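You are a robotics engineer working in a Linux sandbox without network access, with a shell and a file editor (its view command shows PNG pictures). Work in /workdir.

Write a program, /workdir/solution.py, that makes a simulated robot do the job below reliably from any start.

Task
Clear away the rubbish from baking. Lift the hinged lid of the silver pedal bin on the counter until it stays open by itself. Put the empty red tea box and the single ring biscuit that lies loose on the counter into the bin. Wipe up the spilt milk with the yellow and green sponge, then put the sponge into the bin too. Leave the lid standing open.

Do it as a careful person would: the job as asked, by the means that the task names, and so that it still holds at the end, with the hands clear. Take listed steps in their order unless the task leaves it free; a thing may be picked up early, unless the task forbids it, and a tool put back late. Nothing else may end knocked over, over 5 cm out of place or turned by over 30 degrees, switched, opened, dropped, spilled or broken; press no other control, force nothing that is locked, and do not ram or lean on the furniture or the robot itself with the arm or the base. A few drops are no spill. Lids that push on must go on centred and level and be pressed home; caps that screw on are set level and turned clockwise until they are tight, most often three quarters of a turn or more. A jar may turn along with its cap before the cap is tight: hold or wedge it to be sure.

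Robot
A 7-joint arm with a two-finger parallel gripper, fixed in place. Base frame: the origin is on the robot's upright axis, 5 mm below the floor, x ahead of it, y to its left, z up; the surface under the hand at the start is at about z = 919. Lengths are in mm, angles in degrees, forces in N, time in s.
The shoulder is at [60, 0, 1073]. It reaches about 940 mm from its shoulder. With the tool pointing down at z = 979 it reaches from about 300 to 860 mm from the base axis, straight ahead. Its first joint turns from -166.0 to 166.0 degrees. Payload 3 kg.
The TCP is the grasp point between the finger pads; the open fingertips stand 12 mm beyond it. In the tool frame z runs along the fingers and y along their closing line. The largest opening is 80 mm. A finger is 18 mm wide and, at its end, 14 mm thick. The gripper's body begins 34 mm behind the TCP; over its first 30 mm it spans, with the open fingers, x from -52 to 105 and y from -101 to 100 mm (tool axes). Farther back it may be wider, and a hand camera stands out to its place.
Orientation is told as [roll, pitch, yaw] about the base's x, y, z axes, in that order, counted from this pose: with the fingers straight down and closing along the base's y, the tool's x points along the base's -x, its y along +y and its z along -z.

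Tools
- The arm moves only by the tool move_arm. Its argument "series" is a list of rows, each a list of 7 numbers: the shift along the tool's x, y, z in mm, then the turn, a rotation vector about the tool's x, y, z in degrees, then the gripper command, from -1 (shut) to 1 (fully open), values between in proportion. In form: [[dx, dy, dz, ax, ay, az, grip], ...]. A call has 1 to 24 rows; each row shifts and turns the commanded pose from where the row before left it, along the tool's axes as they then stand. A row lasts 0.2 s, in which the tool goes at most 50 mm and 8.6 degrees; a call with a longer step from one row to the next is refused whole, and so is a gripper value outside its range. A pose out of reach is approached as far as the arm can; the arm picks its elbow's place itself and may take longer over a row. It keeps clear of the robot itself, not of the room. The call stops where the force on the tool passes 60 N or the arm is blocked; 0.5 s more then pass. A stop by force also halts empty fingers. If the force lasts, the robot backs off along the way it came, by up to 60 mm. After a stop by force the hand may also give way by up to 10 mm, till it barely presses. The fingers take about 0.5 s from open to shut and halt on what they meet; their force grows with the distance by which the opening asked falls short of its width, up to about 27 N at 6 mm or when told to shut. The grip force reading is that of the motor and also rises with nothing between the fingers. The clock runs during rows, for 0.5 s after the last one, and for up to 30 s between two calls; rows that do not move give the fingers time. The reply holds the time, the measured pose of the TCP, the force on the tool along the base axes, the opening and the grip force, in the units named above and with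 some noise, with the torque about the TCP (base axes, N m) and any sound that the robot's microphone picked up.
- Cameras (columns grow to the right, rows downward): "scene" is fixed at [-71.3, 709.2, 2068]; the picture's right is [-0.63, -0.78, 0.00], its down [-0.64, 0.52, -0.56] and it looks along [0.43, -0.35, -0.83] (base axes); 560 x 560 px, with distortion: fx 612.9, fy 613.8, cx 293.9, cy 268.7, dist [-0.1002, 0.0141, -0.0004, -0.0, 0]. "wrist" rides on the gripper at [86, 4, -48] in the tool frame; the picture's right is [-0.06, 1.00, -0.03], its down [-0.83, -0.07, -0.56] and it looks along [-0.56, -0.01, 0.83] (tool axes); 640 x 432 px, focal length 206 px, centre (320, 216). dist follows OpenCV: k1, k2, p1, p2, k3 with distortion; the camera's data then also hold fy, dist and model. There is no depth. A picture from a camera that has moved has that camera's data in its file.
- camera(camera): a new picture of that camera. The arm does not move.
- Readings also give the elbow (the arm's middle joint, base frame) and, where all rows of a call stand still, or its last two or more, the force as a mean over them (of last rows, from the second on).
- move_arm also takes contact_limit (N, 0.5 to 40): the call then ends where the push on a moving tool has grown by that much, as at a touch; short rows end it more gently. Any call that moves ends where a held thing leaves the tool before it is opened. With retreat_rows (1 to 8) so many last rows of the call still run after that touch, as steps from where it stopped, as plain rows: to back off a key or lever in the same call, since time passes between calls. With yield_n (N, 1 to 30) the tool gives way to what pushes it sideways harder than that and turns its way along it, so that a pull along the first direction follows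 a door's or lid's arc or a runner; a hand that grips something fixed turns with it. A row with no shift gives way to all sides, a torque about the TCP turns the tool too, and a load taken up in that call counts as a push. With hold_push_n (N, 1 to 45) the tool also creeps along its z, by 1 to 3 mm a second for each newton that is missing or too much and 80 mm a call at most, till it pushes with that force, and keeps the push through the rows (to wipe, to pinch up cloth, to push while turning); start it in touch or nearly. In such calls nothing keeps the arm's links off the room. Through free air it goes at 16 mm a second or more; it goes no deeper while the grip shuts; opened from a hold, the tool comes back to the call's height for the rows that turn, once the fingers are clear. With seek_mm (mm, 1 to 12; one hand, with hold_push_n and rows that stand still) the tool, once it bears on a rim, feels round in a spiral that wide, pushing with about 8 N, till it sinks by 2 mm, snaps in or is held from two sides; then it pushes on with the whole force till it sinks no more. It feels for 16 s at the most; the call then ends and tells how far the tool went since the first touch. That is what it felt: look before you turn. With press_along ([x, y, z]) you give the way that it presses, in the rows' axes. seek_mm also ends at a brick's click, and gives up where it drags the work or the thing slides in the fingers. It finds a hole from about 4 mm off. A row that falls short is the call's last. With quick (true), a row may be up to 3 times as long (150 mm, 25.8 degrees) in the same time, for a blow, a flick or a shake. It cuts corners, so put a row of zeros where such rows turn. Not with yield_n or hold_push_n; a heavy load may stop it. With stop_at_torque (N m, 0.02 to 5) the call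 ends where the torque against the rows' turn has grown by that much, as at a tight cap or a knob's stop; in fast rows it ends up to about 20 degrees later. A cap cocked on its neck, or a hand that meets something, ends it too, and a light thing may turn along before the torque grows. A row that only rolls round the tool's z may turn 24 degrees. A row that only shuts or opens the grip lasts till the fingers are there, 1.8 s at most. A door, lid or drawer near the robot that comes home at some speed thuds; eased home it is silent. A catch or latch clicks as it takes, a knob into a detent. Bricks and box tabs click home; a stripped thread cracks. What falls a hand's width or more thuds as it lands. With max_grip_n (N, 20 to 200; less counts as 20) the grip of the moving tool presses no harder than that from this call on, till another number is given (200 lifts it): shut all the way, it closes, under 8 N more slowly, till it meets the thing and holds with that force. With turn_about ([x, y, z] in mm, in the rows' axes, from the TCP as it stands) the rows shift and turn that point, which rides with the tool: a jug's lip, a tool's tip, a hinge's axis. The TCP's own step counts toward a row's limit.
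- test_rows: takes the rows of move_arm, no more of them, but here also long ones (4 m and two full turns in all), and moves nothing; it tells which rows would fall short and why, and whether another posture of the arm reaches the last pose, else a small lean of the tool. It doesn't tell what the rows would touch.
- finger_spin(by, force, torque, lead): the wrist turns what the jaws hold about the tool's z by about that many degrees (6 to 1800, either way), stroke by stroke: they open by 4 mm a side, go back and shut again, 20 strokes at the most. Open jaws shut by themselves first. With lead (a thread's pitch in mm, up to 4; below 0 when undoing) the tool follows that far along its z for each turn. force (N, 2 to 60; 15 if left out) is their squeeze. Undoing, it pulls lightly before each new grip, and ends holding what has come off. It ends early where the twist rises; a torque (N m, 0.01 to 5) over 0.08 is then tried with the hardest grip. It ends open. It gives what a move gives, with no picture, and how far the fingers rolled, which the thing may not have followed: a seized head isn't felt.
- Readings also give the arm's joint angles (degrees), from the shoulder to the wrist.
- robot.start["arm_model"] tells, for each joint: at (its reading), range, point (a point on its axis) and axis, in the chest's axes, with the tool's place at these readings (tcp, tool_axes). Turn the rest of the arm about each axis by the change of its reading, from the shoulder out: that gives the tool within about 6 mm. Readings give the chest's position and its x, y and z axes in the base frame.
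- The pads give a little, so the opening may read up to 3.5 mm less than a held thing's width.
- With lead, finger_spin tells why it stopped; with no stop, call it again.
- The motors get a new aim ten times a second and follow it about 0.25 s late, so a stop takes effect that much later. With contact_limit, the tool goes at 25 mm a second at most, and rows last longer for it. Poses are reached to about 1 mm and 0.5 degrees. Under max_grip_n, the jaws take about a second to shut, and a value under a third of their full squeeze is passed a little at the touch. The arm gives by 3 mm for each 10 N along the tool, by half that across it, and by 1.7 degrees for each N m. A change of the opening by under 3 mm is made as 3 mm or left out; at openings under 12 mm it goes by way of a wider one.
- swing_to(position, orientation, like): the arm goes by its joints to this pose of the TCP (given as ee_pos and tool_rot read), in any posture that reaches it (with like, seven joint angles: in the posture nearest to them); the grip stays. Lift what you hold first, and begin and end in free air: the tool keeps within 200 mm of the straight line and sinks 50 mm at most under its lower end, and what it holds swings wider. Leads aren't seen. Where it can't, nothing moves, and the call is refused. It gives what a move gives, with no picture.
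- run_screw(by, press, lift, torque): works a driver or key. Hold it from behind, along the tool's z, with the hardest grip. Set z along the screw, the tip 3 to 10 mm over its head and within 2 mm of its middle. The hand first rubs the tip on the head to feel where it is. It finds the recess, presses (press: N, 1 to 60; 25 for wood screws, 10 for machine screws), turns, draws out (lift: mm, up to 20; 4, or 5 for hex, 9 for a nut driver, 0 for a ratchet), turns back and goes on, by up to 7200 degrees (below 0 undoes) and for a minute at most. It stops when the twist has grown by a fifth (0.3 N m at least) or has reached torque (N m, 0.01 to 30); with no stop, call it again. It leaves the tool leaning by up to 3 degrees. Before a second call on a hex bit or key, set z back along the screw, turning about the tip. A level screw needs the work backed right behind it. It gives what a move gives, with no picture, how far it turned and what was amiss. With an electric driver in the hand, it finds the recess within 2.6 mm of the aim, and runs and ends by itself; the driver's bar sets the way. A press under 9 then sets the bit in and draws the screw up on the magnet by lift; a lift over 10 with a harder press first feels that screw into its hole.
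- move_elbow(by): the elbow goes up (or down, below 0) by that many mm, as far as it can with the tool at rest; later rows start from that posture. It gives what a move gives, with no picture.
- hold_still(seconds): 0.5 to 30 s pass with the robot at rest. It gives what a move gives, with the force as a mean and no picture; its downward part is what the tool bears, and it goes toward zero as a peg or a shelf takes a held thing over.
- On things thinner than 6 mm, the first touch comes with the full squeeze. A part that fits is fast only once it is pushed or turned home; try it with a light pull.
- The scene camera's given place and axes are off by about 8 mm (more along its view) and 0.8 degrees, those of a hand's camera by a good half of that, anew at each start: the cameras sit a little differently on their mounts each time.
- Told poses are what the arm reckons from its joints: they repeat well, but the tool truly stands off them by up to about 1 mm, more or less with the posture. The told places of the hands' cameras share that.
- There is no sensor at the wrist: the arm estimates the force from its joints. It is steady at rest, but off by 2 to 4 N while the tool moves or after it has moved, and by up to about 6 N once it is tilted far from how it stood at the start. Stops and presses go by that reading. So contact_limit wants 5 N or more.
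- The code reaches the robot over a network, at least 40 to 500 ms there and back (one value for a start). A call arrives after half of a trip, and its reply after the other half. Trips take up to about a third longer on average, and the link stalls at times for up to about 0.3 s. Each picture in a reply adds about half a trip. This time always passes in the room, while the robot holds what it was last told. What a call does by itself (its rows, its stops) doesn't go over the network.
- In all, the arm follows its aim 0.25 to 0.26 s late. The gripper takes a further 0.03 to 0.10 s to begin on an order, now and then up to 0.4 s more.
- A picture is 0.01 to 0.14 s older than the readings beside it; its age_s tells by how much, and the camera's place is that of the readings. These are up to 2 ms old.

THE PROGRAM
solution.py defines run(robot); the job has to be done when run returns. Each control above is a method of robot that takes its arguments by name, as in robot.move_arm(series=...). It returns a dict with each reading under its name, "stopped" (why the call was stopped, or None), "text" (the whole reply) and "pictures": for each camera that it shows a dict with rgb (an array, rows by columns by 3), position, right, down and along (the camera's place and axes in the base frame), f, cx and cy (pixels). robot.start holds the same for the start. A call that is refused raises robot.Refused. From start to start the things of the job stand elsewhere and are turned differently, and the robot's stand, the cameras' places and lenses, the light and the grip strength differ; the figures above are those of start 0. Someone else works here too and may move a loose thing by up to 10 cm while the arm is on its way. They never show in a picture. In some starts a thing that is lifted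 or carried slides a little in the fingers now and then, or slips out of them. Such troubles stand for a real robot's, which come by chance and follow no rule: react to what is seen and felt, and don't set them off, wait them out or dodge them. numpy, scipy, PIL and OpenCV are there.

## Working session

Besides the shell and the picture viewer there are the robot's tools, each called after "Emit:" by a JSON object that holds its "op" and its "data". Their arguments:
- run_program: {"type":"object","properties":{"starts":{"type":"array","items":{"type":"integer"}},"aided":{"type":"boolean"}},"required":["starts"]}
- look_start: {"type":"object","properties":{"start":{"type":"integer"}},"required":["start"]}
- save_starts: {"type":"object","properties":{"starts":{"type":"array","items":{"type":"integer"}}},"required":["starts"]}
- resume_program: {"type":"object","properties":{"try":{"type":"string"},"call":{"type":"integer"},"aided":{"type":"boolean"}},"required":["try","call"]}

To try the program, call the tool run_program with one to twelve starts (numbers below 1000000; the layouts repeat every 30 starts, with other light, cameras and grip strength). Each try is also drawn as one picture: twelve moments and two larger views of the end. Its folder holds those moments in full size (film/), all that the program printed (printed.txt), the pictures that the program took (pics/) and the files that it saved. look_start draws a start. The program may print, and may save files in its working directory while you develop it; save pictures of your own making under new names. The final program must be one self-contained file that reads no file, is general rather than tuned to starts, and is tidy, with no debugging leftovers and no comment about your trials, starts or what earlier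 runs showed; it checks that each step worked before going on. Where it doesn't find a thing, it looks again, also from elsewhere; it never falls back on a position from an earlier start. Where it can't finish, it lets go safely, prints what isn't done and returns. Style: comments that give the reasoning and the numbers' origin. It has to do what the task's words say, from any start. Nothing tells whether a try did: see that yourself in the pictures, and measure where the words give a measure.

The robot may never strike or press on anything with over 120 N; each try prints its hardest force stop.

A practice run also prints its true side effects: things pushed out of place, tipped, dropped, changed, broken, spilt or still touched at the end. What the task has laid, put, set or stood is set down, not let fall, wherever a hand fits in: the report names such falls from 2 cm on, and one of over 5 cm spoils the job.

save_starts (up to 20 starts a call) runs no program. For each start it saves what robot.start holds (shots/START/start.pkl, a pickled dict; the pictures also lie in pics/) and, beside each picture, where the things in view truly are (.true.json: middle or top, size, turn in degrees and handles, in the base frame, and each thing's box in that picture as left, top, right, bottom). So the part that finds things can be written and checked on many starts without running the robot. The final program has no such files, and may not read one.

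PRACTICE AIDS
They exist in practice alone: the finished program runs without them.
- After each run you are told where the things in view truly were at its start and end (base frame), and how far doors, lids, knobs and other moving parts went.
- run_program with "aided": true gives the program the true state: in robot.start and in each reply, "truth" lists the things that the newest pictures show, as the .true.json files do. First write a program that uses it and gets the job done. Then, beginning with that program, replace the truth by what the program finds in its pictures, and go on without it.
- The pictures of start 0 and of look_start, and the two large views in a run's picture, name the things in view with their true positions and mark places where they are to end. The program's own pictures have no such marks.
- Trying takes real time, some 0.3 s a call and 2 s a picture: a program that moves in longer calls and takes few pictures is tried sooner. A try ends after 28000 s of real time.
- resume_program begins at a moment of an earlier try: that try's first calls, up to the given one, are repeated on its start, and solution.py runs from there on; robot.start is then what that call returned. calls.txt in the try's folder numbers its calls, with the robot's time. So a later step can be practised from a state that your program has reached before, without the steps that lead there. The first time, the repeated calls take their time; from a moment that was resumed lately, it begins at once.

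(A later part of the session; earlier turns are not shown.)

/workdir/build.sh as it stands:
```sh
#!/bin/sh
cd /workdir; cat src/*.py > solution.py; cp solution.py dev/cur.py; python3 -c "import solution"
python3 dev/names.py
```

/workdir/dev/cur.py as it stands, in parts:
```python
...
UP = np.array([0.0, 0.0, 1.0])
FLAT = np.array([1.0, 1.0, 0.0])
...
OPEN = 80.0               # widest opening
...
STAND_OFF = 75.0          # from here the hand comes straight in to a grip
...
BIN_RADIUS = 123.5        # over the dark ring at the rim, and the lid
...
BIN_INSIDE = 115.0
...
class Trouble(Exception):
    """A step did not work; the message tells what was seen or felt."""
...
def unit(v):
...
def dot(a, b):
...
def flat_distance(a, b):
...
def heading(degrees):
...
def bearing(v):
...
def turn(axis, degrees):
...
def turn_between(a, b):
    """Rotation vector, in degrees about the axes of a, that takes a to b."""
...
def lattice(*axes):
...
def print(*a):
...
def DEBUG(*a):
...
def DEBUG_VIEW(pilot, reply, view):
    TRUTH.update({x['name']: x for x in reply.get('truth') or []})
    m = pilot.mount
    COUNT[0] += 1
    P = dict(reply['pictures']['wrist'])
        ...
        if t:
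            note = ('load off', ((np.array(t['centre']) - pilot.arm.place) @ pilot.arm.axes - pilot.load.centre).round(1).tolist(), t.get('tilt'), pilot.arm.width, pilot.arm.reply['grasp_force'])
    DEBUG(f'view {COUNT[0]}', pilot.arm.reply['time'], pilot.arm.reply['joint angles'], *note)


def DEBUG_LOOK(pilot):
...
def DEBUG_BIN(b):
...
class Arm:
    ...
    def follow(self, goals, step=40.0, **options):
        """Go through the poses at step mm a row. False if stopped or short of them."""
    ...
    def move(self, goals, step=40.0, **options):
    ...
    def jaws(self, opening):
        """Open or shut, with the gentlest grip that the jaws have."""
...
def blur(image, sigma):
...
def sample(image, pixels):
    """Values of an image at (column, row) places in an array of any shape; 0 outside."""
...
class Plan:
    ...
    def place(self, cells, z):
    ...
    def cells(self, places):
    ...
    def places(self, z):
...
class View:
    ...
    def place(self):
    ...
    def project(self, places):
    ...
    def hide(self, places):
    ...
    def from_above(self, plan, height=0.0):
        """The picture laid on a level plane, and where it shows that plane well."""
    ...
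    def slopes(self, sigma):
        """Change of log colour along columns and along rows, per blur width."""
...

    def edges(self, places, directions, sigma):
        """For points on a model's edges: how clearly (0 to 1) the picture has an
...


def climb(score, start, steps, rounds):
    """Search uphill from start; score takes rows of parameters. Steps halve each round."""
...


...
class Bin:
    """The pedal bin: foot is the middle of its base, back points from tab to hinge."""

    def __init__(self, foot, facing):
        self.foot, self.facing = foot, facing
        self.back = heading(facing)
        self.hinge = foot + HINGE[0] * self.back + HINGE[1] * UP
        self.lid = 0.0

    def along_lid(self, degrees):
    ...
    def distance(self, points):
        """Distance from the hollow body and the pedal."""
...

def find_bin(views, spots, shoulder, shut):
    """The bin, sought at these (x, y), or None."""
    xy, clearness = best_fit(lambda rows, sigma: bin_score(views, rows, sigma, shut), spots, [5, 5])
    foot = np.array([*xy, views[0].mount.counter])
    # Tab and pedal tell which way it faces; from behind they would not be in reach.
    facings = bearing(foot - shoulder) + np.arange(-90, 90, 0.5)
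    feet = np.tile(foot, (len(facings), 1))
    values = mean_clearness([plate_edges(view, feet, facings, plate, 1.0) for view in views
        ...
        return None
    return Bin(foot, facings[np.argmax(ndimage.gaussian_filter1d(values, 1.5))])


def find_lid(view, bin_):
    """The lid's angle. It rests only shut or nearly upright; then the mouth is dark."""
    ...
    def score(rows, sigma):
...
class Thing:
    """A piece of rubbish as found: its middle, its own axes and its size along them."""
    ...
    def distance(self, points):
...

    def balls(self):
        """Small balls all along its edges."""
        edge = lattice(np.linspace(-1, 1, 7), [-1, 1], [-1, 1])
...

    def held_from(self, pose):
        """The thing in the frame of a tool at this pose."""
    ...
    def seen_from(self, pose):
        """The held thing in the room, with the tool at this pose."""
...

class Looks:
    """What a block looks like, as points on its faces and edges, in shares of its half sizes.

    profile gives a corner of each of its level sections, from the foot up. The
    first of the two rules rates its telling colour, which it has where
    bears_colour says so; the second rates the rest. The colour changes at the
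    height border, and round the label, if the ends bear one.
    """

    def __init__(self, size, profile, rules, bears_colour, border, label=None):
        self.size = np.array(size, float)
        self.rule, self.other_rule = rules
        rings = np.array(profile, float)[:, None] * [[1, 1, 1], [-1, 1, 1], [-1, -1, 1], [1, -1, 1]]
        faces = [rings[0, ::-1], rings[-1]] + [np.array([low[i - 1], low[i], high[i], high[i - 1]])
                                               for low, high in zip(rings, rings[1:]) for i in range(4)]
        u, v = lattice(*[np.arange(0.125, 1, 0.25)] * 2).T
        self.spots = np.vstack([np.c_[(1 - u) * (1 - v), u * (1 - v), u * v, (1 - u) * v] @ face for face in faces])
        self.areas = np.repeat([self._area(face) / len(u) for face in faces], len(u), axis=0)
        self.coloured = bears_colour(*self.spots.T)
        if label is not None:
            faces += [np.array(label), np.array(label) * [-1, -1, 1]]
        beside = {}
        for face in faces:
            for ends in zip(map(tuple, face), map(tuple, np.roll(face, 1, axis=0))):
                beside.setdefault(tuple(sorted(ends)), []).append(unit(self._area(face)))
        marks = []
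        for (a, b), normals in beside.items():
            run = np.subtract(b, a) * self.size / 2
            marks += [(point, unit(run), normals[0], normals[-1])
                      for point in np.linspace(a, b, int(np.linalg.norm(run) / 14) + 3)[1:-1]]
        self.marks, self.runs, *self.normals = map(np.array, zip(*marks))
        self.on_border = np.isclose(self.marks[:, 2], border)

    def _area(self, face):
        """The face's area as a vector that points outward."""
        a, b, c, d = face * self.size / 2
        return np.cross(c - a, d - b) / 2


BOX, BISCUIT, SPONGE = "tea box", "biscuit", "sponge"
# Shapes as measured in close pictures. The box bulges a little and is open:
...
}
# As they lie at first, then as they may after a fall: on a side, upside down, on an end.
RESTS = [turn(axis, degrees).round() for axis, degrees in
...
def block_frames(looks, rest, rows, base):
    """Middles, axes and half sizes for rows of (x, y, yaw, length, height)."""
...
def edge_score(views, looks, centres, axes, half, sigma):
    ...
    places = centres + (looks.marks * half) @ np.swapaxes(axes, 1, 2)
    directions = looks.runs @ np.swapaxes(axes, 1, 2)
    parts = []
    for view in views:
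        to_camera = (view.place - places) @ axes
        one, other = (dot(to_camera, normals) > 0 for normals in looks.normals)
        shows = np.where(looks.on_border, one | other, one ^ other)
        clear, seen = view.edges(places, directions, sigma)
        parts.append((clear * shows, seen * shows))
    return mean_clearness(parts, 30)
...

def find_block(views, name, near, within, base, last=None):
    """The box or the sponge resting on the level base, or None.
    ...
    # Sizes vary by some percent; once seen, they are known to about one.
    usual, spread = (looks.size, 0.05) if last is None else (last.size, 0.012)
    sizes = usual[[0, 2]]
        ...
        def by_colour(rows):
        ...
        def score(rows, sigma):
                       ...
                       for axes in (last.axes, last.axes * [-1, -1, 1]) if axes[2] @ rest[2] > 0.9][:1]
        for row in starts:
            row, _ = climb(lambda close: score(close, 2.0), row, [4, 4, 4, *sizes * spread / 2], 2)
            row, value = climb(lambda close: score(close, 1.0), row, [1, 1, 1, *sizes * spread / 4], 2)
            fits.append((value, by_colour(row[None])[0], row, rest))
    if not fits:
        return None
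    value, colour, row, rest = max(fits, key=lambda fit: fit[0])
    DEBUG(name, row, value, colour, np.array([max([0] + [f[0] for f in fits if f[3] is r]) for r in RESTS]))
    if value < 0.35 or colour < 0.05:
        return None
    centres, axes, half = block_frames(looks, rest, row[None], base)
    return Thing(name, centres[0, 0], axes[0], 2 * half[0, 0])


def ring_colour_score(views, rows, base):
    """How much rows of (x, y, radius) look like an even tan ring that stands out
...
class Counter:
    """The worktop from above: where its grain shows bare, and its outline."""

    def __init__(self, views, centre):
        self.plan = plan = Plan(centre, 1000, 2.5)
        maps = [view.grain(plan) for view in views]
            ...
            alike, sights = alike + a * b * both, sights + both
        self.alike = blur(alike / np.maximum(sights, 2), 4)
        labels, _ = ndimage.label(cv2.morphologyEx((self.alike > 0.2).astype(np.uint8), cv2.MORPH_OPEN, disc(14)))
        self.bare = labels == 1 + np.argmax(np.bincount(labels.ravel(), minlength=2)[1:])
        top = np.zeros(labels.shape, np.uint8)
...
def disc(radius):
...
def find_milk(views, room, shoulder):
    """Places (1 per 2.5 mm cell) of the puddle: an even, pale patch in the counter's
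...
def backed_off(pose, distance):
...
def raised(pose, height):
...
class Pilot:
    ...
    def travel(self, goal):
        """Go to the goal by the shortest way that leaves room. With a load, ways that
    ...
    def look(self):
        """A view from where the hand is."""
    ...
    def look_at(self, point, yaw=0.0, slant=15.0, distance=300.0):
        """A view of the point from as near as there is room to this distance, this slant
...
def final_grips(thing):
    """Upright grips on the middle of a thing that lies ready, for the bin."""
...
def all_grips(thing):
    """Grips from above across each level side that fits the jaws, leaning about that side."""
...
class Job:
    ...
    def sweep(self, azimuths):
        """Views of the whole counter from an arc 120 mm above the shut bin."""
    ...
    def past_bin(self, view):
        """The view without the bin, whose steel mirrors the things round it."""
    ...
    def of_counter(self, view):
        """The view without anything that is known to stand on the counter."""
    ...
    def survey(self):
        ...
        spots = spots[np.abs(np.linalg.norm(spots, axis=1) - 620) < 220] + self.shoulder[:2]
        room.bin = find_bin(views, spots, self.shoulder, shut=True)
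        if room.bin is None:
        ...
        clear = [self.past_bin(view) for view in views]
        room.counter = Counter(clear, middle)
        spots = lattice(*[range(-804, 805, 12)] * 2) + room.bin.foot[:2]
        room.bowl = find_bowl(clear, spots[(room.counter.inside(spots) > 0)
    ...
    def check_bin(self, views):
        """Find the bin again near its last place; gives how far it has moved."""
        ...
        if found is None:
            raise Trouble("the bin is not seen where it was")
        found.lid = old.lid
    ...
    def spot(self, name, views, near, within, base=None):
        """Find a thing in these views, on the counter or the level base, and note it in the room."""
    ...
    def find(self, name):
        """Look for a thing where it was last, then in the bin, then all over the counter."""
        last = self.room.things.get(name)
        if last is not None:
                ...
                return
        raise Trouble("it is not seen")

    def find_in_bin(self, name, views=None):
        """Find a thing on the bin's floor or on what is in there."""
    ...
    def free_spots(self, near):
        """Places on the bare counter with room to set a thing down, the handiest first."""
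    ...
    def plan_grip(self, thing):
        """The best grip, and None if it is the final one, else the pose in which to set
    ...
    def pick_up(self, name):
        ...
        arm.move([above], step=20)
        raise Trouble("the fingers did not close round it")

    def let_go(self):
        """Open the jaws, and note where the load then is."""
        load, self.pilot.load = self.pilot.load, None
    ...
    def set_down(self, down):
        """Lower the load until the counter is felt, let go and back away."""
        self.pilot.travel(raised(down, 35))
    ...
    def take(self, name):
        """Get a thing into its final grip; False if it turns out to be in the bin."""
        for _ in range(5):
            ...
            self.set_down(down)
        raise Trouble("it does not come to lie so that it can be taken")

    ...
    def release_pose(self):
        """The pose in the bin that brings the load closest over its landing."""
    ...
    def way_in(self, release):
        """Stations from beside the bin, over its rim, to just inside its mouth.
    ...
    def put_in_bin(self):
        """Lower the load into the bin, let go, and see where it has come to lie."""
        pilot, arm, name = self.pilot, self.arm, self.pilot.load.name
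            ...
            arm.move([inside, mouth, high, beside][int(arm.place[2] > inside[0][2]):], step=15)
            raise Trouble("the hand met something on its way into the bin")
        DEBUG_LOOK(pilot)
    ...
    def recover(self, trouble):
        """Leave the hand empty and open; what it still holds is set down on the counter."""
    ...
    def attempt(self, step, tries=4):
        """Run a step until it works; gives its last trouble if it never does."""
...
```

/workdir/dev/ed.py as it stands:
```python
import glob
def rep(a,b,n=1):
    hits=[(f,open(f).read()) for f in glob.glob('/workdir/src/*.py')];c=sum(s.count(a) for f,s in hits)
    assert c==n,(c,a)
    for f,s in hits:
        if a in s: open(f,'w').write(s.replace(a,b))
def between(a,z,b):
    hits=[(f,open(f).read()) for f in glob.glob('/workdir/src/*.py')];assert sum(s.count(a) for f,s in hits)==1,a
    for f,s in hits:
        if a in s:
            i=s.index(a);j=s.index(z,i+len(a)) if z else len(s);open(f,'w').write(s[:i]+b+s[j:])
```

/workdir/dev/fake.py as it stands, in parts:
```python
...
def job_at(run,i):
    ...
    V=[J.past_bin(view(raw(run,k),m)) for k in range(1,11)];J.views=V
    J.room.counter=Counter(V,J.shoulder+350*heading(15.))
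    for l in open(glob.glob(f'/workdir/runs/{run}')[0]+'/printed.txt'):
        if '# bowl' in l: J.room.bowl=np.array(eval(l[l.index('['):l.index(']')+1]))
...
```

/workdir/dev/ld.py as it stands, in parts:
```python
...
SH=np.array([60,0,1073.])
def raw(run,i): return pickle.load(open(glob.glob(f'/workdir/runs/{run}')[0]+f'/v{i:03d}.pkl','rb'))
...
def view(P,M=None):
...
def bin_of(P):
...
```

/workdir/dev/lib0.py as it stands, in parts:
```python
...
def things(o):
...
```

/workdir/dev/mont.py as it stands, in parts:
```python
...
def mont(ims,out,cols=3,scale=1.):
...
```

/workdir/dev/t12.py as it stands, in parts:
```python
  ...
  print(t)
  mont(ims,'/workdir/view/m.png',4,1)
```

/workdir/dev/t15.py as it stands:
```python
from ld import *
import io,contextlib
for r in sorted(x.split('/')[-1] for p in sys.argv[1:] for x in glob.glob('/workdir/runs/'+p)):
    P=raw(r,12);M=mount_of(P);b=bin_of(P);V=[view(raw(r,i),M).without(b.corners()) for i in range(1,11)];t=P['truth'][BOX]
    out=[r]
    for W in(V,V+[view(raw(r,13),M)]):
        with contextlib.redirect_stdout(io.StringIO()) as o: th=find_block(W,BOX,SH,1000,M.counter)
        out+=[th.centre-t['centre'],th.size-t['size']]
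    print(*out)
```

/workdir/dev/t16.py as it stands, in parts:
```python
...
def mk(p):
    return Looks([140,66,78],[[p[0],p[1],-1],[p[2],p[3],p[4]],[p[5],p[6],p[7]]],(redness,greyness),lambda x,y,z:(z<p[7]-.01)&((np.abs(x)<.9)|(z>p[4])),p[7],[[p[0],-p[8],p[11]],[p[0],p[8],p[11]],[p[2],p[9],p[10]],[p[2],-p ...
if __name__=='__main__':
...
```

```bash
cd /workdir/dev && python3 - <<'E'
from ed import *
between('    def edges(self, places','def climb','''    def edges(self, places, directions, sigma, hues=None):
        """For points on a model's edges: how clearly (0 to 1) the picture has an edge
        running that way there, and whether the point is in sight. Where hues (weights
        of red, green and blue) are not zero, that hue must lie to the edge's left."""
        pixels = self.project(places)
        run = unit(self.project(places + directions) - pixels).astype(np.float32)
        dx, dy = (sample(slope, pixels) for slope in self.slopes(sigma))
        across = dx * run[..., 1:] - dy * run[..., :1]
        along = dx * run[..., :1] + dy * run[..., 1:]
        strength = np.linalg.norm(across, axis=-1) - 2 * np.linalg.norm(along, axis=-1)
        if hues is not None:
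            strength = np.where(hues.any(axis=-1), dot(across, hues) - 2 * np.abs(dot(along, hues)), strength)
        strength = np.maximum(strength, 0)
        seen = sample(self.open, pixels)
        return seen * strength / (strength + 0.15), seen


''')
between('class Looks:','# As they lie at first','''class Looks:
    """What a block looks like, as points on its faces and edges, in shares of its half sizes.

    profile gives a corner of each of its level sections, from the foot up. Faces
    whose middles lie within the heights band have its telling colour, which hue
    and the first rule rate; the second rule rates the rest, and the ends' label.
    """

    def __init__(self, size, profile, band, hue, rules, label=None):
        self.size, self.hue = np.array(size, float), np.array(hue, np.float32)
        self.rule, self.other_rule = rules
        rings = np.array(profile, float)[:, None] * [[1, 1, 1], [-1, 1, 1], [-1, -1, 1], [1, -1, 1]]
        faces = [rings[0, ::-1], rings[-1]] + [np.array([low[i - 1], low[i], high[i], high[i - 1]])
                                               for low, high in zip(rings, rings[1:]) for i in range(4)]
        coloured = [band[0] < face[:, 2].mean() < band[1] for face in faces]
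        u, v = lattice(*[np.arange(0.125, 1, 0.25)] * 2).T
        self.spots = np.vstack([np.c_[(1 - u) * (1 - v), u * (1 - v), u * v, (1 - u) * v] @ face for face in faces])
        self.areas = np.repeat([self._area(face) / len(u) for face in faces], len(u), axis=0)
        self.coloured = np.repeat(coloured, len(u))
        # For each edge, taken either way: normal and colour of what lies to its left.
        left = {edge: (unit(self._area(face)), tinted)
                for face, tinted in zip(faces, coloured) for edge in self._edges(face)}
        if label is not None:
            self.coloured &= (np.abs(self.spots[:, 0]) < 0.9) | (self.spots[:, 2] > np.max(label, axis=0)[2])
            for face in (np.array(label), np.array(label) * [-1, -1, 1]):
                for a, b in self._edges(face):
                    left[a, b], left[b, a] = ((unit(self._area(face)), tinted) for tinted in (False, True))
        marks = []
        for a, b in (edge for edge in left if edge[0] < edge[1]):
            run = np.subtract(b, a) * self.size / 2
            marks += [(point, unit(run), *left[a, b], *left[b, a])
                      for point in np.linspace(a, b, int(np.linalg.norm(run) / 14) + 3)[1:-1]]
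        self.marks, self.runs, *self.beside = map(np.array, zip(*marks))

    @staticmethod
    def _edges(face):
        return zip(map(tuple, np.roll(face, 1, axis=0)), map(tuple, face))

    def _area(self, face):
        """The face's area as a vector that points outward."""
        a, b, c, d = face * self.size / 2
        return np.cross(c - a, d - b) / 2


BOX, BISCUIT, SPONGE = "tea box", "biscuit", "sponge"
# Shapes as measured in close pictures. The box bulges a little and is open:
# its top third is flaps that lean inward. The sponge's top quarter is the scourer.
LOOKS = {
    BOX: Looks([140, 66, 78], [[0.98, 0.9, -1], [1, 0.97, 0.3], [0.925, 0.78, 1]], (-2, 0.9),
               [2, -1.3, -0.7], (redness, greyness),
               label=[[0.98, -0.83, -0.96], [0.98, 0.83, -0.96], [1, 0.84, 0.17], [1, -0.84, 0.17]]),
    SPONGE: Looks([91, 61, 32], [[1, 1, -1], [1, 1, 0.5], [1, 1, 1]], (0.5, 2), [-2, 2, 0], (greenness, yellowness)),
}
''')
between('        one, other = (dot(to_camera','        parts.append((clear * shows','''        left, right = dot(to_camera, left_normals) > 0, dot(to_camera, right_normals) > 0
        side = (left & left_coloured).astype(np.float32) - (right & right_coloured)
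        shows = (left ^ right) | (side != 0)
        clear, seen = view.edges(places, directions, sigma, side[..., None] * looks.hue)
''')
rep('''    directions = looks.runs @ np.swapaxes(axes, 1, 2)
''','''    directions = looks.runs @ np.swapaxes(axes, 1, 2)
    left_normals, left_coloured, right_normals, right_coloured = looks.beside
''')
E
cd ..; ./build.sh; cd dev; sed -i 's/,(redness,greyness),lambda x,y,z:(z<p\[7\]-.01)&((np.abs(x)<.9)|(z>p\[4\])),p\[7\],/,(-2,.9),[2,-1.3,-.7],(redness,greyness),/' t16.py; python3 t16.py; python3 t15.py '022*' '024*'; python3 t14.py box '024*' | tail -22;python3 t14.py sponge '024*' | tail -3
```

```text
68
0.94 [0.327 0.205]
0.96 [0.376 0.213]
0.98 [0.413 0.22 ]
1 [0.423 0.223]
1.02 [0.39  0.224]
0.4514448070857564 [ 0.98   0.94   0.96   0.93   0.24   0.925  0.78   1.02   0.83   0.84   0.19  -0.98 ]
0.45309527632643415 [ 0.98   0.94   0.98   0.95   0.22   0.925  0.78   1.02   0.83   0.84   0.17  -0.98 ]
0.45466659189996256 [ 0.99   0.94   0.97   0.95   0.23   0.915  0.78   1.02   0.84   0.84   0.18  -0.98 ]
0.4555069574716446 [ 0.98   0.93   0.97   0.95   0.22   0.915  0.78   1.02   0.84   0.84   0.18  -0.98 ]
022_start0 [ 0.1 -1.   0.2] [-1.4 -0.4  0. ] [-1.4 -0.5  0.4] [-1.4 -0.4  0.5]
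024_start1 [ 0.   2.1 -1.2] [-2.1 -1.3  1.1] [ 1.5  1.6 -1.7] [-3.  -1.7  0.1]
024_start2 [ 0.3 -0.7  2. ] [-2.6 -0.9  0.3] [ 0.3 -0.7  2. ] [-2.6 -0.9  0.3]
024_start3 [-3.3  0.2  0. ] [-3.1 -1.6  0.3] [-2.8  0.2  0. ] [-3.1 -1.6  0.3]
024_start4 [-2.7  0.6  0.2] [-2.4 -1.1  2.4] [-1.7  0.1 -0.3] [-2.4 -1.1  1.4]
024_start5 [-1.5  0.1  0.2] [-2.9 -1.1  1.1] [-1.5  0.6  0.2] [-2.9 -1.1  1.1]
024_start6 [-1.4  1.1  0.6] [-2. -1.  2.] [-1.9  2.1  1.3] [-2.9 -1.4  3.5]
024_start1 14 NONE 
024_start1 15 [ 1.8  3.2  1.4 -5.6 -2.9  6.4  0.5] 2 0  0.87 0.25 [0.87, 0.1, 0.24, 0.29] 0.65
024_start1 16 NONE 
024_start1 18 NONE 
024_start1 20 [ 3.1 -7.8 -5.4 -8.2 -4.2  5.   0. ] 0 90  0.7 0.37 [0.4, 0.56, 0.48, 0.7] 0.68
024_start2 14 [-1.3 -3.4  3.5 -3.5 -1.3  3.3  0.5] 2 0  0.69 0.2 [0.69, 0.57, 0.38, 0.19] 0.58
024_start2 17 [ -2.9 -22.3 -36.3 -21.   -9.6 -12.3   0. ] 2 90  0.46 0.16 [0.39, 0.46, 0.46, 0.45] 0.63
024_start3 14 NONE 
024_start4 13 [ 2.3 -0.4 -4.  -0.6 -0.2 -5.9 -0.5] 2 0  0.61 0.18 [0.61, 0.23, 0.19, 0.23] 0.59
024_start5 13 [-5.6  3.1  3.2 -9.9 -4.4  7.   0.5] 2 0  0.65 0.24 [0.65, 0.23, 0.28, 0.21] 0.53
024_start5 14 [-5.9 -2.2  1.2 -6.4 -2.8  3.   1. ] 2 0  0.77 0.19 [0.77, 0.36, 0.31, 0.0] 0.4
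024_start6 13 [-3.1  2.8  2.5 -5.5 -2.7  5.9 -0.5] 2 0  0.72 0.3 [0.72, 0.31, 0.37, 0.21] 0.58
024_start6 16 [ 3.9 -2.  -1.3 -3.8 -1.8  0.6  0. ] 0 90  0.61 0.28 [0.32, 0.36, 0.39, 0.61] 0.6
34 [-0.3  0.1 -0.3 -1.9 -1.   2.2  0. ] [2.1 2.7 2.5 4.3 2.5 4.4 0.3]
024_start3 32 [-1.7  3.2  0.4  3.3  2.5  1.   0. ] 2 None  1.14 0.77 [1.14, 0.46, 0.22, 0.43] 0.47
8 [-0.5 -0.   1.3  1.   1.   2.9  0. ] [1.4 1.4 1.4 1.8 1.4 2.9 0. ]
```

```bash
cd /workdir && tail -8 runs/024_start1/calls.txt | cut -c1-400; grep -h "gripped\|# down\|release\|way in\|traces" runs/024_start[2346]/log.txt | cut -c1-150
```

```text
67 187.8 s move_arm
68 188.1 s camera
69 191.9 s move_arm
70 192.3 s camera
71 196.9 s move_arm
72 198.0 s move_arm
73 203.6 s move_arm
74 204.6 s move_arm
  # gripped tea box 67.8 19.4 63.67
  # down [0.21, 0.37, -1.72]
  # gripped tea box 68.5 19.0 63.5
  # release [4.28, 11.94, 199.0, 21.25, 0.0, 0.0] landing [0.0, 0.0, 24.0] -42.3
  # way in 7.0 38.52 10.26 [30.0, 30.0, 0.0, 0.0]
  # gripped biscuit 49.6 18.9 52.0
  # down [-0.52, -0.42, 0.08]
  # gripped biscuit 49.9 18.0 52.0
  # release [-9.94, 7.78, 194.5, 63.75, 0.0, 2.25] landing [-10.88, 8.3, 169.0] -6.81
  # way in 1.89 21.87 7.54 [2.25, 2.25, 2.25, 2.25]
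  # gripped sponge 26.9 13.5 62.42
  # traces 0.0 -0.57 0.64
  # release [-7.3, 8.58, 211.0, 63.75, 0.0, 0.0] landing [-8.0, 8.5, 187.19] -0.49
  # way in 1.52 22.05 8.04 [0.0, 0.0, 0.0, 0.0]
  # gripped tea box 66.6 16.7 63.17
  # down [0.02, -0.56, -4.4]
  # gripped tea box 67.0 17.4 60.83
  # release [-2.86, 3.11, 199.0, 52.5, 0.0, 0.0] landing [0.0, 0.0, 24.0] -126.46
  # way in 7.08 23.7 8.98 [30.0, 30.0, 10.0, 0.0]
  # gripped biscuit 51.4 17.7 49.0
  # release [-1.39, 3.86, 196.0, 30.0, -0.38, 1.5] landing [-1.78, 3.64, 174.0] -2.85
  # way in -0.13 23.01 9.22 [1.55, 1.55, 1.55, 1.55]
  # gripped sponge 27.8 13.9 63.33
  # traces 0.0 -0.63 0.73
  # release [-3.29, -4.06, 214.0, 121.25, 0.38, -0.38] landing [-3.0, -4.0, 191.68] -3.56
  # way in -1.5 25.89 8.27 [0.53, 0.53, 0.53, 0.53]
  # gripped tea box 63.6 17.5 59.33
  # down [0.12, 0.06, 0.74]
  # gripped tea box 64.0 16.3 59.83
  # release [1.33, 3.5, 199.0, 0.0, 0.0, 0.0] landing [0.0, 0.0, 24.0] -158.09
  # way in 1.5 28.69 7.94 [15.0, 15.0, 0.0, 0.0]
  # gripped biscuit 50.2 15.8 51.5
  # down [-0.12, -0.14, 0.41]
  # gripped biscuit 48.5 16.8 52.0
  # release [6.0, -8.33, 192.25, -78.75, -0.38, 3.0] landing [5.69, -9.21, 163.0] -16.44
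  # way in 3.5 30.11 7.86 [13.04, 13.04, 8.15, 3.02]
  # gripped sponge 27.0 14.2 62.25
  # traces 50.0 -0.58 0.74
  # release [8.5, -9.33, 202.0, -80.0, -1.12, 0.38] landing [8.0, -10.0, 179.49] -5.84
  # way in 3.5 27.0 7.75 [13.89, 13.89, 8.89, 1.19]
  # gripped tea box 65.5 19.2 63.5
  # down [0.3, -0.75, -0.56]
  # gripped tea box 66.0 17.9 62.67
  # release [2.46, 2.51, 199.0, 22.5, 0.0, 0.0] landing [0.0, 0.0, 24.0] -130.34
  # way in 1.5 27.21 7.38 [15.0, 15.0, 0.0, 0.0]
  # gripped biscuit 43.5 19.2 45.0
  # release [15.54, -5.0, 192.25, -21.25, 1.5, 1.5] landing [13.72, -4.73, 171.0] -4.25
  # way in -1.5 27.09 9.2 [2.12, 2.12, 2.12, 2.12]
  # gripped sponge 27.0 13.5 61.33
  # traces 175.0 -0.76 0.71
  # traces 25.0 -0.78 0.9
  # release [15.51, -6.96, 208.0, -20.0, 0.0, 0.0] landing [16.0, -6.0, 185.79] -1.02
  # way in -1.5 27.8 8.35 [0.0, 0.0, 0.0, 0.0]
```

```bash
cd /workdir/dev && sed -i "s#/printed.txt#/log.txt#" fake.py && cat > t17.py <<'E'
from fake import *
import io,contextlib
ims=[]
for r in sys.argv[1:]:
    with contextlib.redirect_stdout(io.StringIO()): J,P=job_at(r,12)
    C=J.room.counter;pl=C.plan;L=[v.from_above(pl) for v in J.views]
    im=np.nan_to_num(np.nanmedian([np.where(s[...,None],a,np.nan) for a,s in L],0))[...,::-1].clip(0,255).astype(np.uint8).copy()
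    cs,_=cv2.findContours(C.bare.astype(np.uint8),cv2.RETR_LIST,1);cv2.drawContours(im,cs,-1,(0,255,0),1)
    cs,_=cv2.findContours((C._inside>0).astype(np.uint8),cv2.RETR_LIST,1);cv2.drawContours(im,cs,-1,(255,0,0),1)
    for k,s in enumerate(J.free_spots(J.room.things[BOX].centre)): cv2.putText(im,str(k),tuple(pl.cells(s).astype(int)),0,.6,(0,255,255),2)
    cv2.circle(im,tuple(pl.cells(SH).astype(int)),5,(0,0,255),-1)
    ims.append(im[:,160:720][::-1])
mont(ims,'/workdir/view/m.png',3,1)
E
python3 -W ignore t17.py 024_start{1,2,4,5,3,6}
```

```text
(no output)
```

View /workdir/view/m.png

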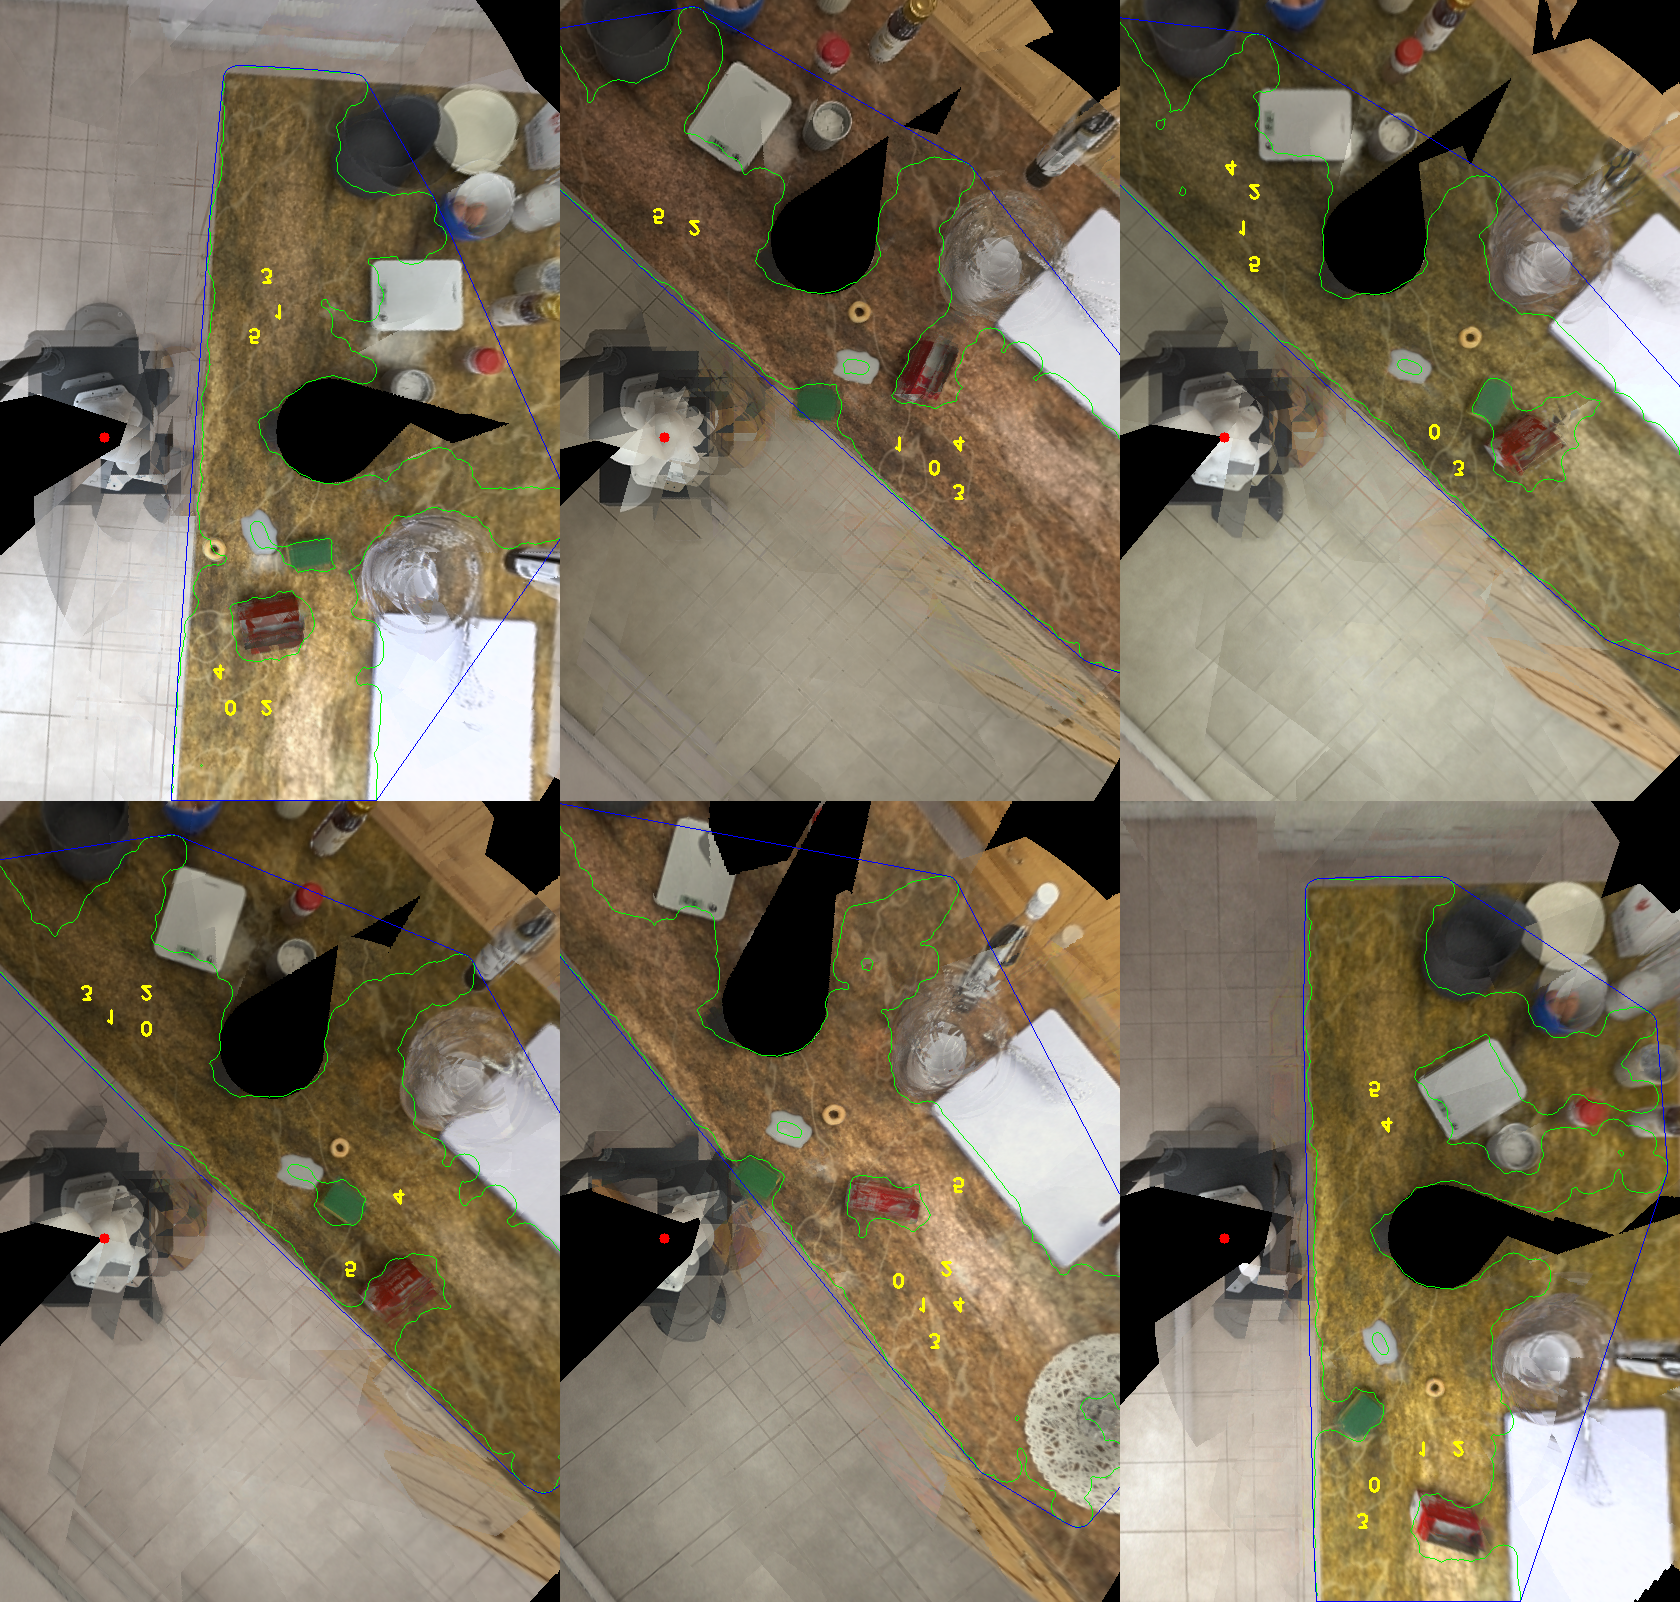

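```bash
cd /workdir/dev && python3 - <<'E'
from ed import *
rep('''[[0.98, 0.9, -1], [1, 0.97, 0.3], [0.925, 0.78, 1]], (-2, 0.9),''','''[[0.98, 0.93, -1], [0.98, 0.95, 0.24], [0.915, 0.78, 1.02]], (-2, 0.9),''')
rep('''label=[[0.98, -0.83, -0.96], [0.98, 0.83, -0.96], [1, 0.84, 0.17], [1, -0.84, 0.17]]''','''label=[[0.98, -0.84, -0.98], [0.98, 0.84, -0.98], [0.98, 0.84, 0.17], [0.98, -0.84, 0.17]]''')
rep('def find_block(views, name, near, within, base, last=None):','def find_block(views, name, near, within, base, size=None, last=None):')
rep('(looks.size, 0.05) if last is None else (last.size, 0.012)','(looks.size, 0.05) if size is None else (size, 0.008)')
between('''        for row in starts:
''','def ring_colour_score','''        for row in starts:
            row, _ = climb(lambda close: score(close, 2.0), row, [4, 4, 4, *sizes * spread / 2], 2)
            row, value = climb(lambda close: score(close, 1.0), row, [1, 1, 1, *sizes * spread / 4], 2)
            centres, axes, half = block_frames(looks, rest, row[None], base)
            thing = Thing(name, centres[0, 0], axes[0], 2 * half[0, 0])
            # Seen square on, one way to lie looks much like another: in doubt it has not moved.
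            if by_colour(row[None])[0] > 0.05:
                fits.append((value + 0.08 * thing.lies_as(last), thing))
    value, thing = max(fits, key=lambda fit: fit[0], default=(0, None))
    DEBUG(name, value, np.array([max([0] + [f[0] for f in fits if f[1].upright == r]) for r in (2, 1, 0)]))
    return thing if value > 0.35 else None


''')
rep('''    def balls(self):
        """Small''','''    def lies_as(self, other):
        """Whether it lies as the other does, within what two views of it may differ by."""
        return (other is not None and np.linalg.norm(self.centre - other.centre) < 11
                and np.abs(dot(self.axes.T, other.axes.T)).min() > np.cos(np.radians(7)))

    def balls(self):
        """Small''')
# counter
rep('''    def __init__(self, views, centre):
        self.plan''','''    def __init__(self, views, centre, things=()):
        self.plan''')
rep('''        self.alike = blur(alike / np.maximum(sights, 2), 4)
        labels, _ = ndimage.label(cv2.morphologyEx((self.alike > 0.2).astype(np.uint8), cv2.MORPH_OPEN, disc(14)))
''','''        level = blur(alike / np.maximum(sights, 2), 4) > 0.2
        # It is also bare under these things, and in the strip that they hide.
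        for thing in things:
            level |= thing.distance(plan.places(thing.centre[2])) < 0.7 * thing.height
        labels, _ = ndimage.label(cv2.morphologyEx(level.astype(np.uint8), cv2.MORPH_OPEN, disc(14)))
''')
between('''        room.counter = Counter(clear, middle)
        self.check_bin(views)''','''        DEBUG('mount\'''','''        room.bin = find_bin(views, room.bin.foot[None, :2], self.shoulder, shut=True) or room.bin
        self.sizes, room.things = {}, {}
        for name in (BOX, SPONGE, BISCUIT):
            self.spot(name, clear, self.shoulder, 1000)
        room.counter = Counter(clear, middle, room.things.values())
        self.milk = find_milk([self.of_counter(view) for view in views], room, self.shoulder)
''')
between('''    def check_bin(self''','''    def spot(self''','''    def bin_has_moved(self, view):
        """Find the bin again near its last place. If it stands elsewhere, note that."""
        room, old = self.room, self.room.bin
        spots = lattice(*[range(-120, 121, 12)] * 2) + old.foot[:2]
        found = find_bin([view], spots, self.shoulder, shut=old.lid == 0)
        if found is None:
            raise Trouble("the bin is not seen where it was")
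        DEBUG_BIN(found)
        # One view is good to about 2 mm, the many of the first survey to 1 mm.
        if flat_distance(found.foot, old.foot) < 4:
            return False
        found.lid, room.bin = old.lid, found
        for name in self.binned & set(room.things):
            room.things[name] = room.things[name].held_from(old.pose).seen_from(found.pose)
        return True

''')
rep('''        self.back = heading(facing)
''','''        self.back = heading(facing)
        self.pose = foot, turn(UP, facing)
''')
rep('''        self.check_bin([view])
        self.room.bin.lid = find_lid(view, self.room.bin)
''','''        if self.bin_has_moved(view):
            self.room.bin.lid = find_lid(view, self.room.bin)
''')
between('''    def find(self, name):''','''    def find_in_bin''','''    def find(self, name):
        """Look for a thing where it was last, then in the bin, then all over the counter.
        Gives a close view of it, or None if it is in the bin."""
        room = self.room
        for azimuths in (np.arange(90.0, -61, -30), np.arange(-75.0, 106, 30), None):
            if name in room.things:
                foot = room.things[name].centre * FLAT + self.mount.counter * UP
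                if flat_distance(foot, room.bin.foot) > BIN_INSIDE:
                    view = self.past_bin(self.pilot.look_at(foot + 30 * UP, distance=330))
                    if self.spot(name, [view], foot, 300):
                        return view
                if flat_distance(foot, room.bin.foot) < 2 * BIN_RADIUS and self.find_in_bin(name):
                    self.binned.add(name)
                    return None
                del room.things[name]
            if azimuths is not None:
                self.spot(name, [self.past_bin(view) for view in self.sweep(azimuths)], self.shoulder, 1000)
        raise Trouble("it is not seen")

''')
rep('''    def free_spots(self, near):''','''    def free_spots(self, near, name=None):''')
rep('''room.distance(spots, ["counter"]), room.bin''','''room.distance(spots, ["counter", name]), room.bin''')
rep('''tightness(spare, 55, 130) + flat_distance(spots, near) / 20''','''tightness(spare, 55, 130) + flat_distance(spots, near) / 10''')
between('''    def pick_up(self, name):''','''    # ---- into the bin''','''    def approach(self, name, earlier):
        """Bring the hand over a thing that the earlier view shows, and look again. Gives
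        what plan_grip gives, set right by both views, or None if the thing has been moved."""
        before = self.room.things[name]
        aim, down = self.plan_grip(before)
        self.pilot.travel(backed_off(aim, STAND_OFF))
        view = self.past_bin(self.pilot.look())
        if not before.lies_as(self.spot(name, [view], before.centre, 150)):
            return None
        thing = self.spot(name, [earlier, view], before.centre, 15) or before
        return min(all_grips(thing) if down else final_grips(thing), key=lambda grip: apart(grip, aim)), down

    def pick_up(self, name, grip):
        pilot, arm, thing = self.pilot, self.arm, self.room.things[name]
        above = backed_off(grip, STAND_OFF)
        arm.move([above], step=20)
        if arm.follow([grip], step=5, contact_limit=6):
            arm.jaws(0)
            # The sponge is squeezed to under half its width; the others keep theirs.
            width = np.abs(grip[1][:, 1] @ thing.axes).argmax()
            DEBUG('gripped', name, arm.width, arm.reply['grasp_force'], thing.size[width])
            if (0.3 if name == SPONGE else 0.8) < arm.width / thing.size[width] < 1.2:
                pilot.load, self.taken_at = self.room.things.pop(name).held_from(arm.pose), grip
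                arm.move([raised(grip, 15), raised(backed_off(grip, 25), 20)], step=15)
                DEBUG_LOOK(pilot)
                return
        arm.jaws(OPEN)
        arm.move([above], step=20)
        raise Trouble("the fingers did not close round it")

    def let_go(self):
        """Open the jaws, and note where the load then is."""
        load, self.pilot.load = self.pilot.load, None
        if load is not None:
            self.room.things[load.name] = load.seen_from(self.arm.pose)
        self.arm.jaws(OPEN)

    def set_down(self, down):
        """Lower the load until the counter is felt, let go and back away."""
        self.pilot.travel(raised(down, 35))
        if self.arm.follow([raised(down, 10)], step=5, contact_limit=6):
            self.arm.follow([raised(down, -10)], step=1.5, contact_limit=5)
        DEBUG('down', self.arm.place - down[0])
        self.let_go()
        self.arm.move([backed_off(self.arm.pose, STAND_OFF)], step=20)

    def take(self, name):
        """Get a thing into its final grip; False if it turns out to be in the bin."""
        for _ in range(8):
            view = self.find(name)
            if view is None:
                return False
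            plan = self.approach(name, view)
            if plan is not None:
                grip, down = plan
                self.pick_up(name, grip)
                if down is None:
                    return True
                self.set_down(down)
        raise Trouble("it does not come to lie so that it can be taken")

''')
rep('SPONGE_SQUEEZED = 0.0\n','')
rep('''def tightness(''','''def apart(a, b):
    """How far two poses differ, in mm and degrees together."""
    return np.linalg.norm(a[0] - b[0]) + np.linalg.norm(turn_between(a[1], b[1]))


def tightness(''')
rep('''        self.binned = set()
''','''        self.binned = set()
        self.taken_at = None   # the grip in which the load was taken
''')
between('''    def put_in_bin(self):''','''    # ---- the milk''','''    def put_in_bin(self):
        """Lower the load into the bin, let go, and see where it has come to lie."""
        pilot, arm, name = self.pilot, self.arm, self.pilot.load.name
        for _ in range(3):
            release = self.release_pose()
            beside, high, mouth, inside = self.way_in(release)
            pilot.travel(beside)
            if not self.bin_has_moved(pilot.look()):
                break
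        else:
            raise Trouble("the bin is seen somewhere else each time")
        way_out, views = [beside], []
        try:
            for station in (high, mouth):
                arm.move([station], step=22)
                way_out.append(station)
            DEBUG_LOOK(pilot)
            if arm.follow([inside], step=5, contact_limit=6):
                way_out.append(inside)
                arm.follow([release], step=5, contact_limit=6)
            if arm.place[2] > release[0][2] + 25:
                raise Trouble("the hand met something on its way into the bin")
            DEBUG_LOOK(pilot)
            self.let_go()
            self.binned.add(name)
            way_out.append(raised(arm.pose, 40))
        except Slipped:
            self.let_go()
            raise
        finally:
            for station in reversed(way_out):
                arm.move([station], step=18)
                if station is inside or station is mouth:
                    views.append(pilot.look())
        # Let go so far below the rim, it is in the bin even if it has rolled out of sight.
        if not self.find_in_bin(name, views):
            del self.room.things[name]

    def throw_away(self, name):
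        if name not in self.binned and self.take(name):
            self.put_in_bin()

''')
rep('''        for _ in range(8):
            view = self.find(name)''','''        if self.pilot.load is not None:
            return True
        for _ in range(8):
            view = self.find(name)''')
between('''    def recover(self, trouble):''','''    def attempt(''','''    def recover(self, trouble):
        """Leave the hand empty and open; what it still holds goes back where it was taken."""
        if self.pilot.load is not None and not isinstance(trouble, Slipped):
            try:
                self.set_down(self.taken_at)
            except Trouble as more:
                print(f"  trouble: {more}")
        self.let_go()

''')
rep('def attempt(self, step, tries=4):','def attempt(self, step, tries=6):')
rep('''            if self.reply["stopped"] or np.linalg.norm(self.place - aim) > 12:
''','''            if self.reply["stopped"] or np.linalg.norm(self.place - aim) > 12:
                if not self.reply["stopped"]: DEBUG('SHORT', aim, self.place, self.reply['joint angles'], self.reply['text'][-300:])
''')
E
cd ..; ./build.sh; cd dev; sed -i 's/J.room.counter=Counter(V,J.shoulder+350\*heading(15.))/J.room.counter=Counter(V,J.shoulder+350*heading(15.),J.room.things.values())/' fake.py
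cat > t18.py <<'E'
from ld import *
import io,contextlib
for r in sorted(x.split('/')[-1] for p in sys.argv[1:] for x in glob.glob('/workdir/runs/'+p)):
    log=open(f'/workdir/runs/{r}/log.txt').read().split('\n');out=[r]
    for l,m in zip(log,log[1:]):
        if '# way in' in l and '# view' in m:
            i=int(m.split()[2]);P=raw(r,i);b=bin_of(P);v=view(P)
            with contextlib.redirect_stdout(io.StringIO()) as o: f=find_bin([v],lattice(*[range(-120,121,12)]*2)+b.foot[:2]+[17,-30],SH,False)
            out+=[i,f and (f.foot-b.foot)[:2],f and round(f.facing-b.facing),o.getvalue().split(']')[1].strip(),'|']
    print(*out)
E
python3 t18.py '024*'
```

```text
024_start1
024_start2 19 [ 0.  -1.6] 0 0.48 0.31 | 30 [1.9 3.5] 2 0.51 0.43 | 41 [2.5 0.4] 101 0.44 0.22 |
024_start3 19 [ 0.1 -1. ] -1 0.43 0.37 | 27 [-0.1  0.4] 1 0.49 0.41 | 38 [ 1.9 -0.9] 47 0.57 0.21 |
024_start4 19 [-0.2 -0.1] 0 0.56 0.24 | 30 [-0.8 -0.9] -1 0.59 0.22 | 41 [-0.1 -1. ] -1 0.59 0.22 |
024_start5
024_start6 19 [-0.6 -1. ] 0 0.52 0.36 | 27 [0.6 1.5] 1 0.38 0.3 | 41 [0.  1.5] 1 0.43 0.32 |
```

```bash
cd /workdir/dev && python3 - <<'E'
from ed import *
rep('''def find_bin(views, spots, shoulder, shut):
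    """The bin, sought at these (x, y), or None."""
''','''def find_bin(views, spots, last=None):
    """The bin, sought at these (x, y), or None. Its lid stands as it last did, at first shut."""
    shut = last is None or last.lid == 0
''')
rep('''    facings = bearing(foot - shoulder) + np.arange(-90, 90, 0.5)
''','''    facings = bearing(foot) + np.arange(-90, 90, 0.5) if shut else last.facing + np.arange(-25, 25, 0.5)
''')
rep('''    return Bin(foot, facings[np.argmax(ndimage.gaussian_filter1d(values, 1.5))])''','''    return Bin(foot, facings[np.argmax(ndimage.gaussian_filter1d(values, 1.5))], 0.0 if shut else last.lid)''')
rep('''    def __init__(self, foot, facing):
        self.foot, self.facing = foot, facing
''','''    def __init__(self, foot, facing, lid=0.0):
        self.foot, self.facing, self.lid = foot, facing, lid
''')
rep('''        self.lid = 0.0
''','')
rep('find_bin(views, spots, self.shoulder, shut=True)','find_bin(views, spots)')
rep('find_bin(views, room.bin.foot[None, :2], self.shoulder, shut=True)','find_bin(views, room.bin.foot[None, :2])')
rep('find_bin([view], spots, self.shoulder, shut=old.lid == 0)','find_bin([view], spots, old)')
rep('''        # One view is good to about 2 mm, the many of the first survey to 1 mm.
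        if flat_distance(found.foot, old.foot) < 4:
            return False
        found.lid, room.bin = old.lid, found
''','''        # One view is good to about 4 mm, the many of the first survey to 1 mm.
        if flat_distance(found.foot, old.foot) < 7:
            return False
        room.bin = found
''')
E
cd ..; ./build.sh; cat > dev/sum.py <<'E'
import sys,glob,re
for r in sorted((x for p in sys.argv[1:] for x in glob.glob('/workdir/runs/'+p)),key=lambda x:(x.split('_start')[0],int(x.split('start')[1]))):
    L=open(r+'/log.txt').read().split('\n');o=[r.split('/')[-1]];i=0
    for l in L:
        if l.startswith('  # view'):
            i=int(l.split()[2])
            if 'load off' in l:
                e=eval(re.search(r'load off (\[.*?\])',l)[1])
                if max(map(abs,e))>5: o.append(f'v{i}off{e}')
        elif l.startswith('  # ERR') and i>10:
            if 'none' in l: o.append(f'v{i}:none')
            else:
                e=eval(re.search(r'\[.*?\]',l)[0])
                if max(map(abs,e[:2]))>4: o.append(f'v{i}{l.split()[2]}{e}')
        elif 'trouble' in l or 'NOT DONE' in l or 'SHORT' in l: o.append(f'<v{i}'+l.strip()[:150]+'>')
        elif '# gripped' in l: o.append('G'+l.split()[2][0])
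        elif '# traces' in l: o.append('T'+l.split()[2])
        elif 'heard' in l: o.append(f'v{i}'+re.search(r'heard: (\w+)',l)[1])
        elif '# release' in l: o.append('L'+str([round(x) for x in eval(re.search(r'landing (\[.*?\])',l)[1])]).replace(' ',''))
    print(*o)
E
```

```text
(no output)
```

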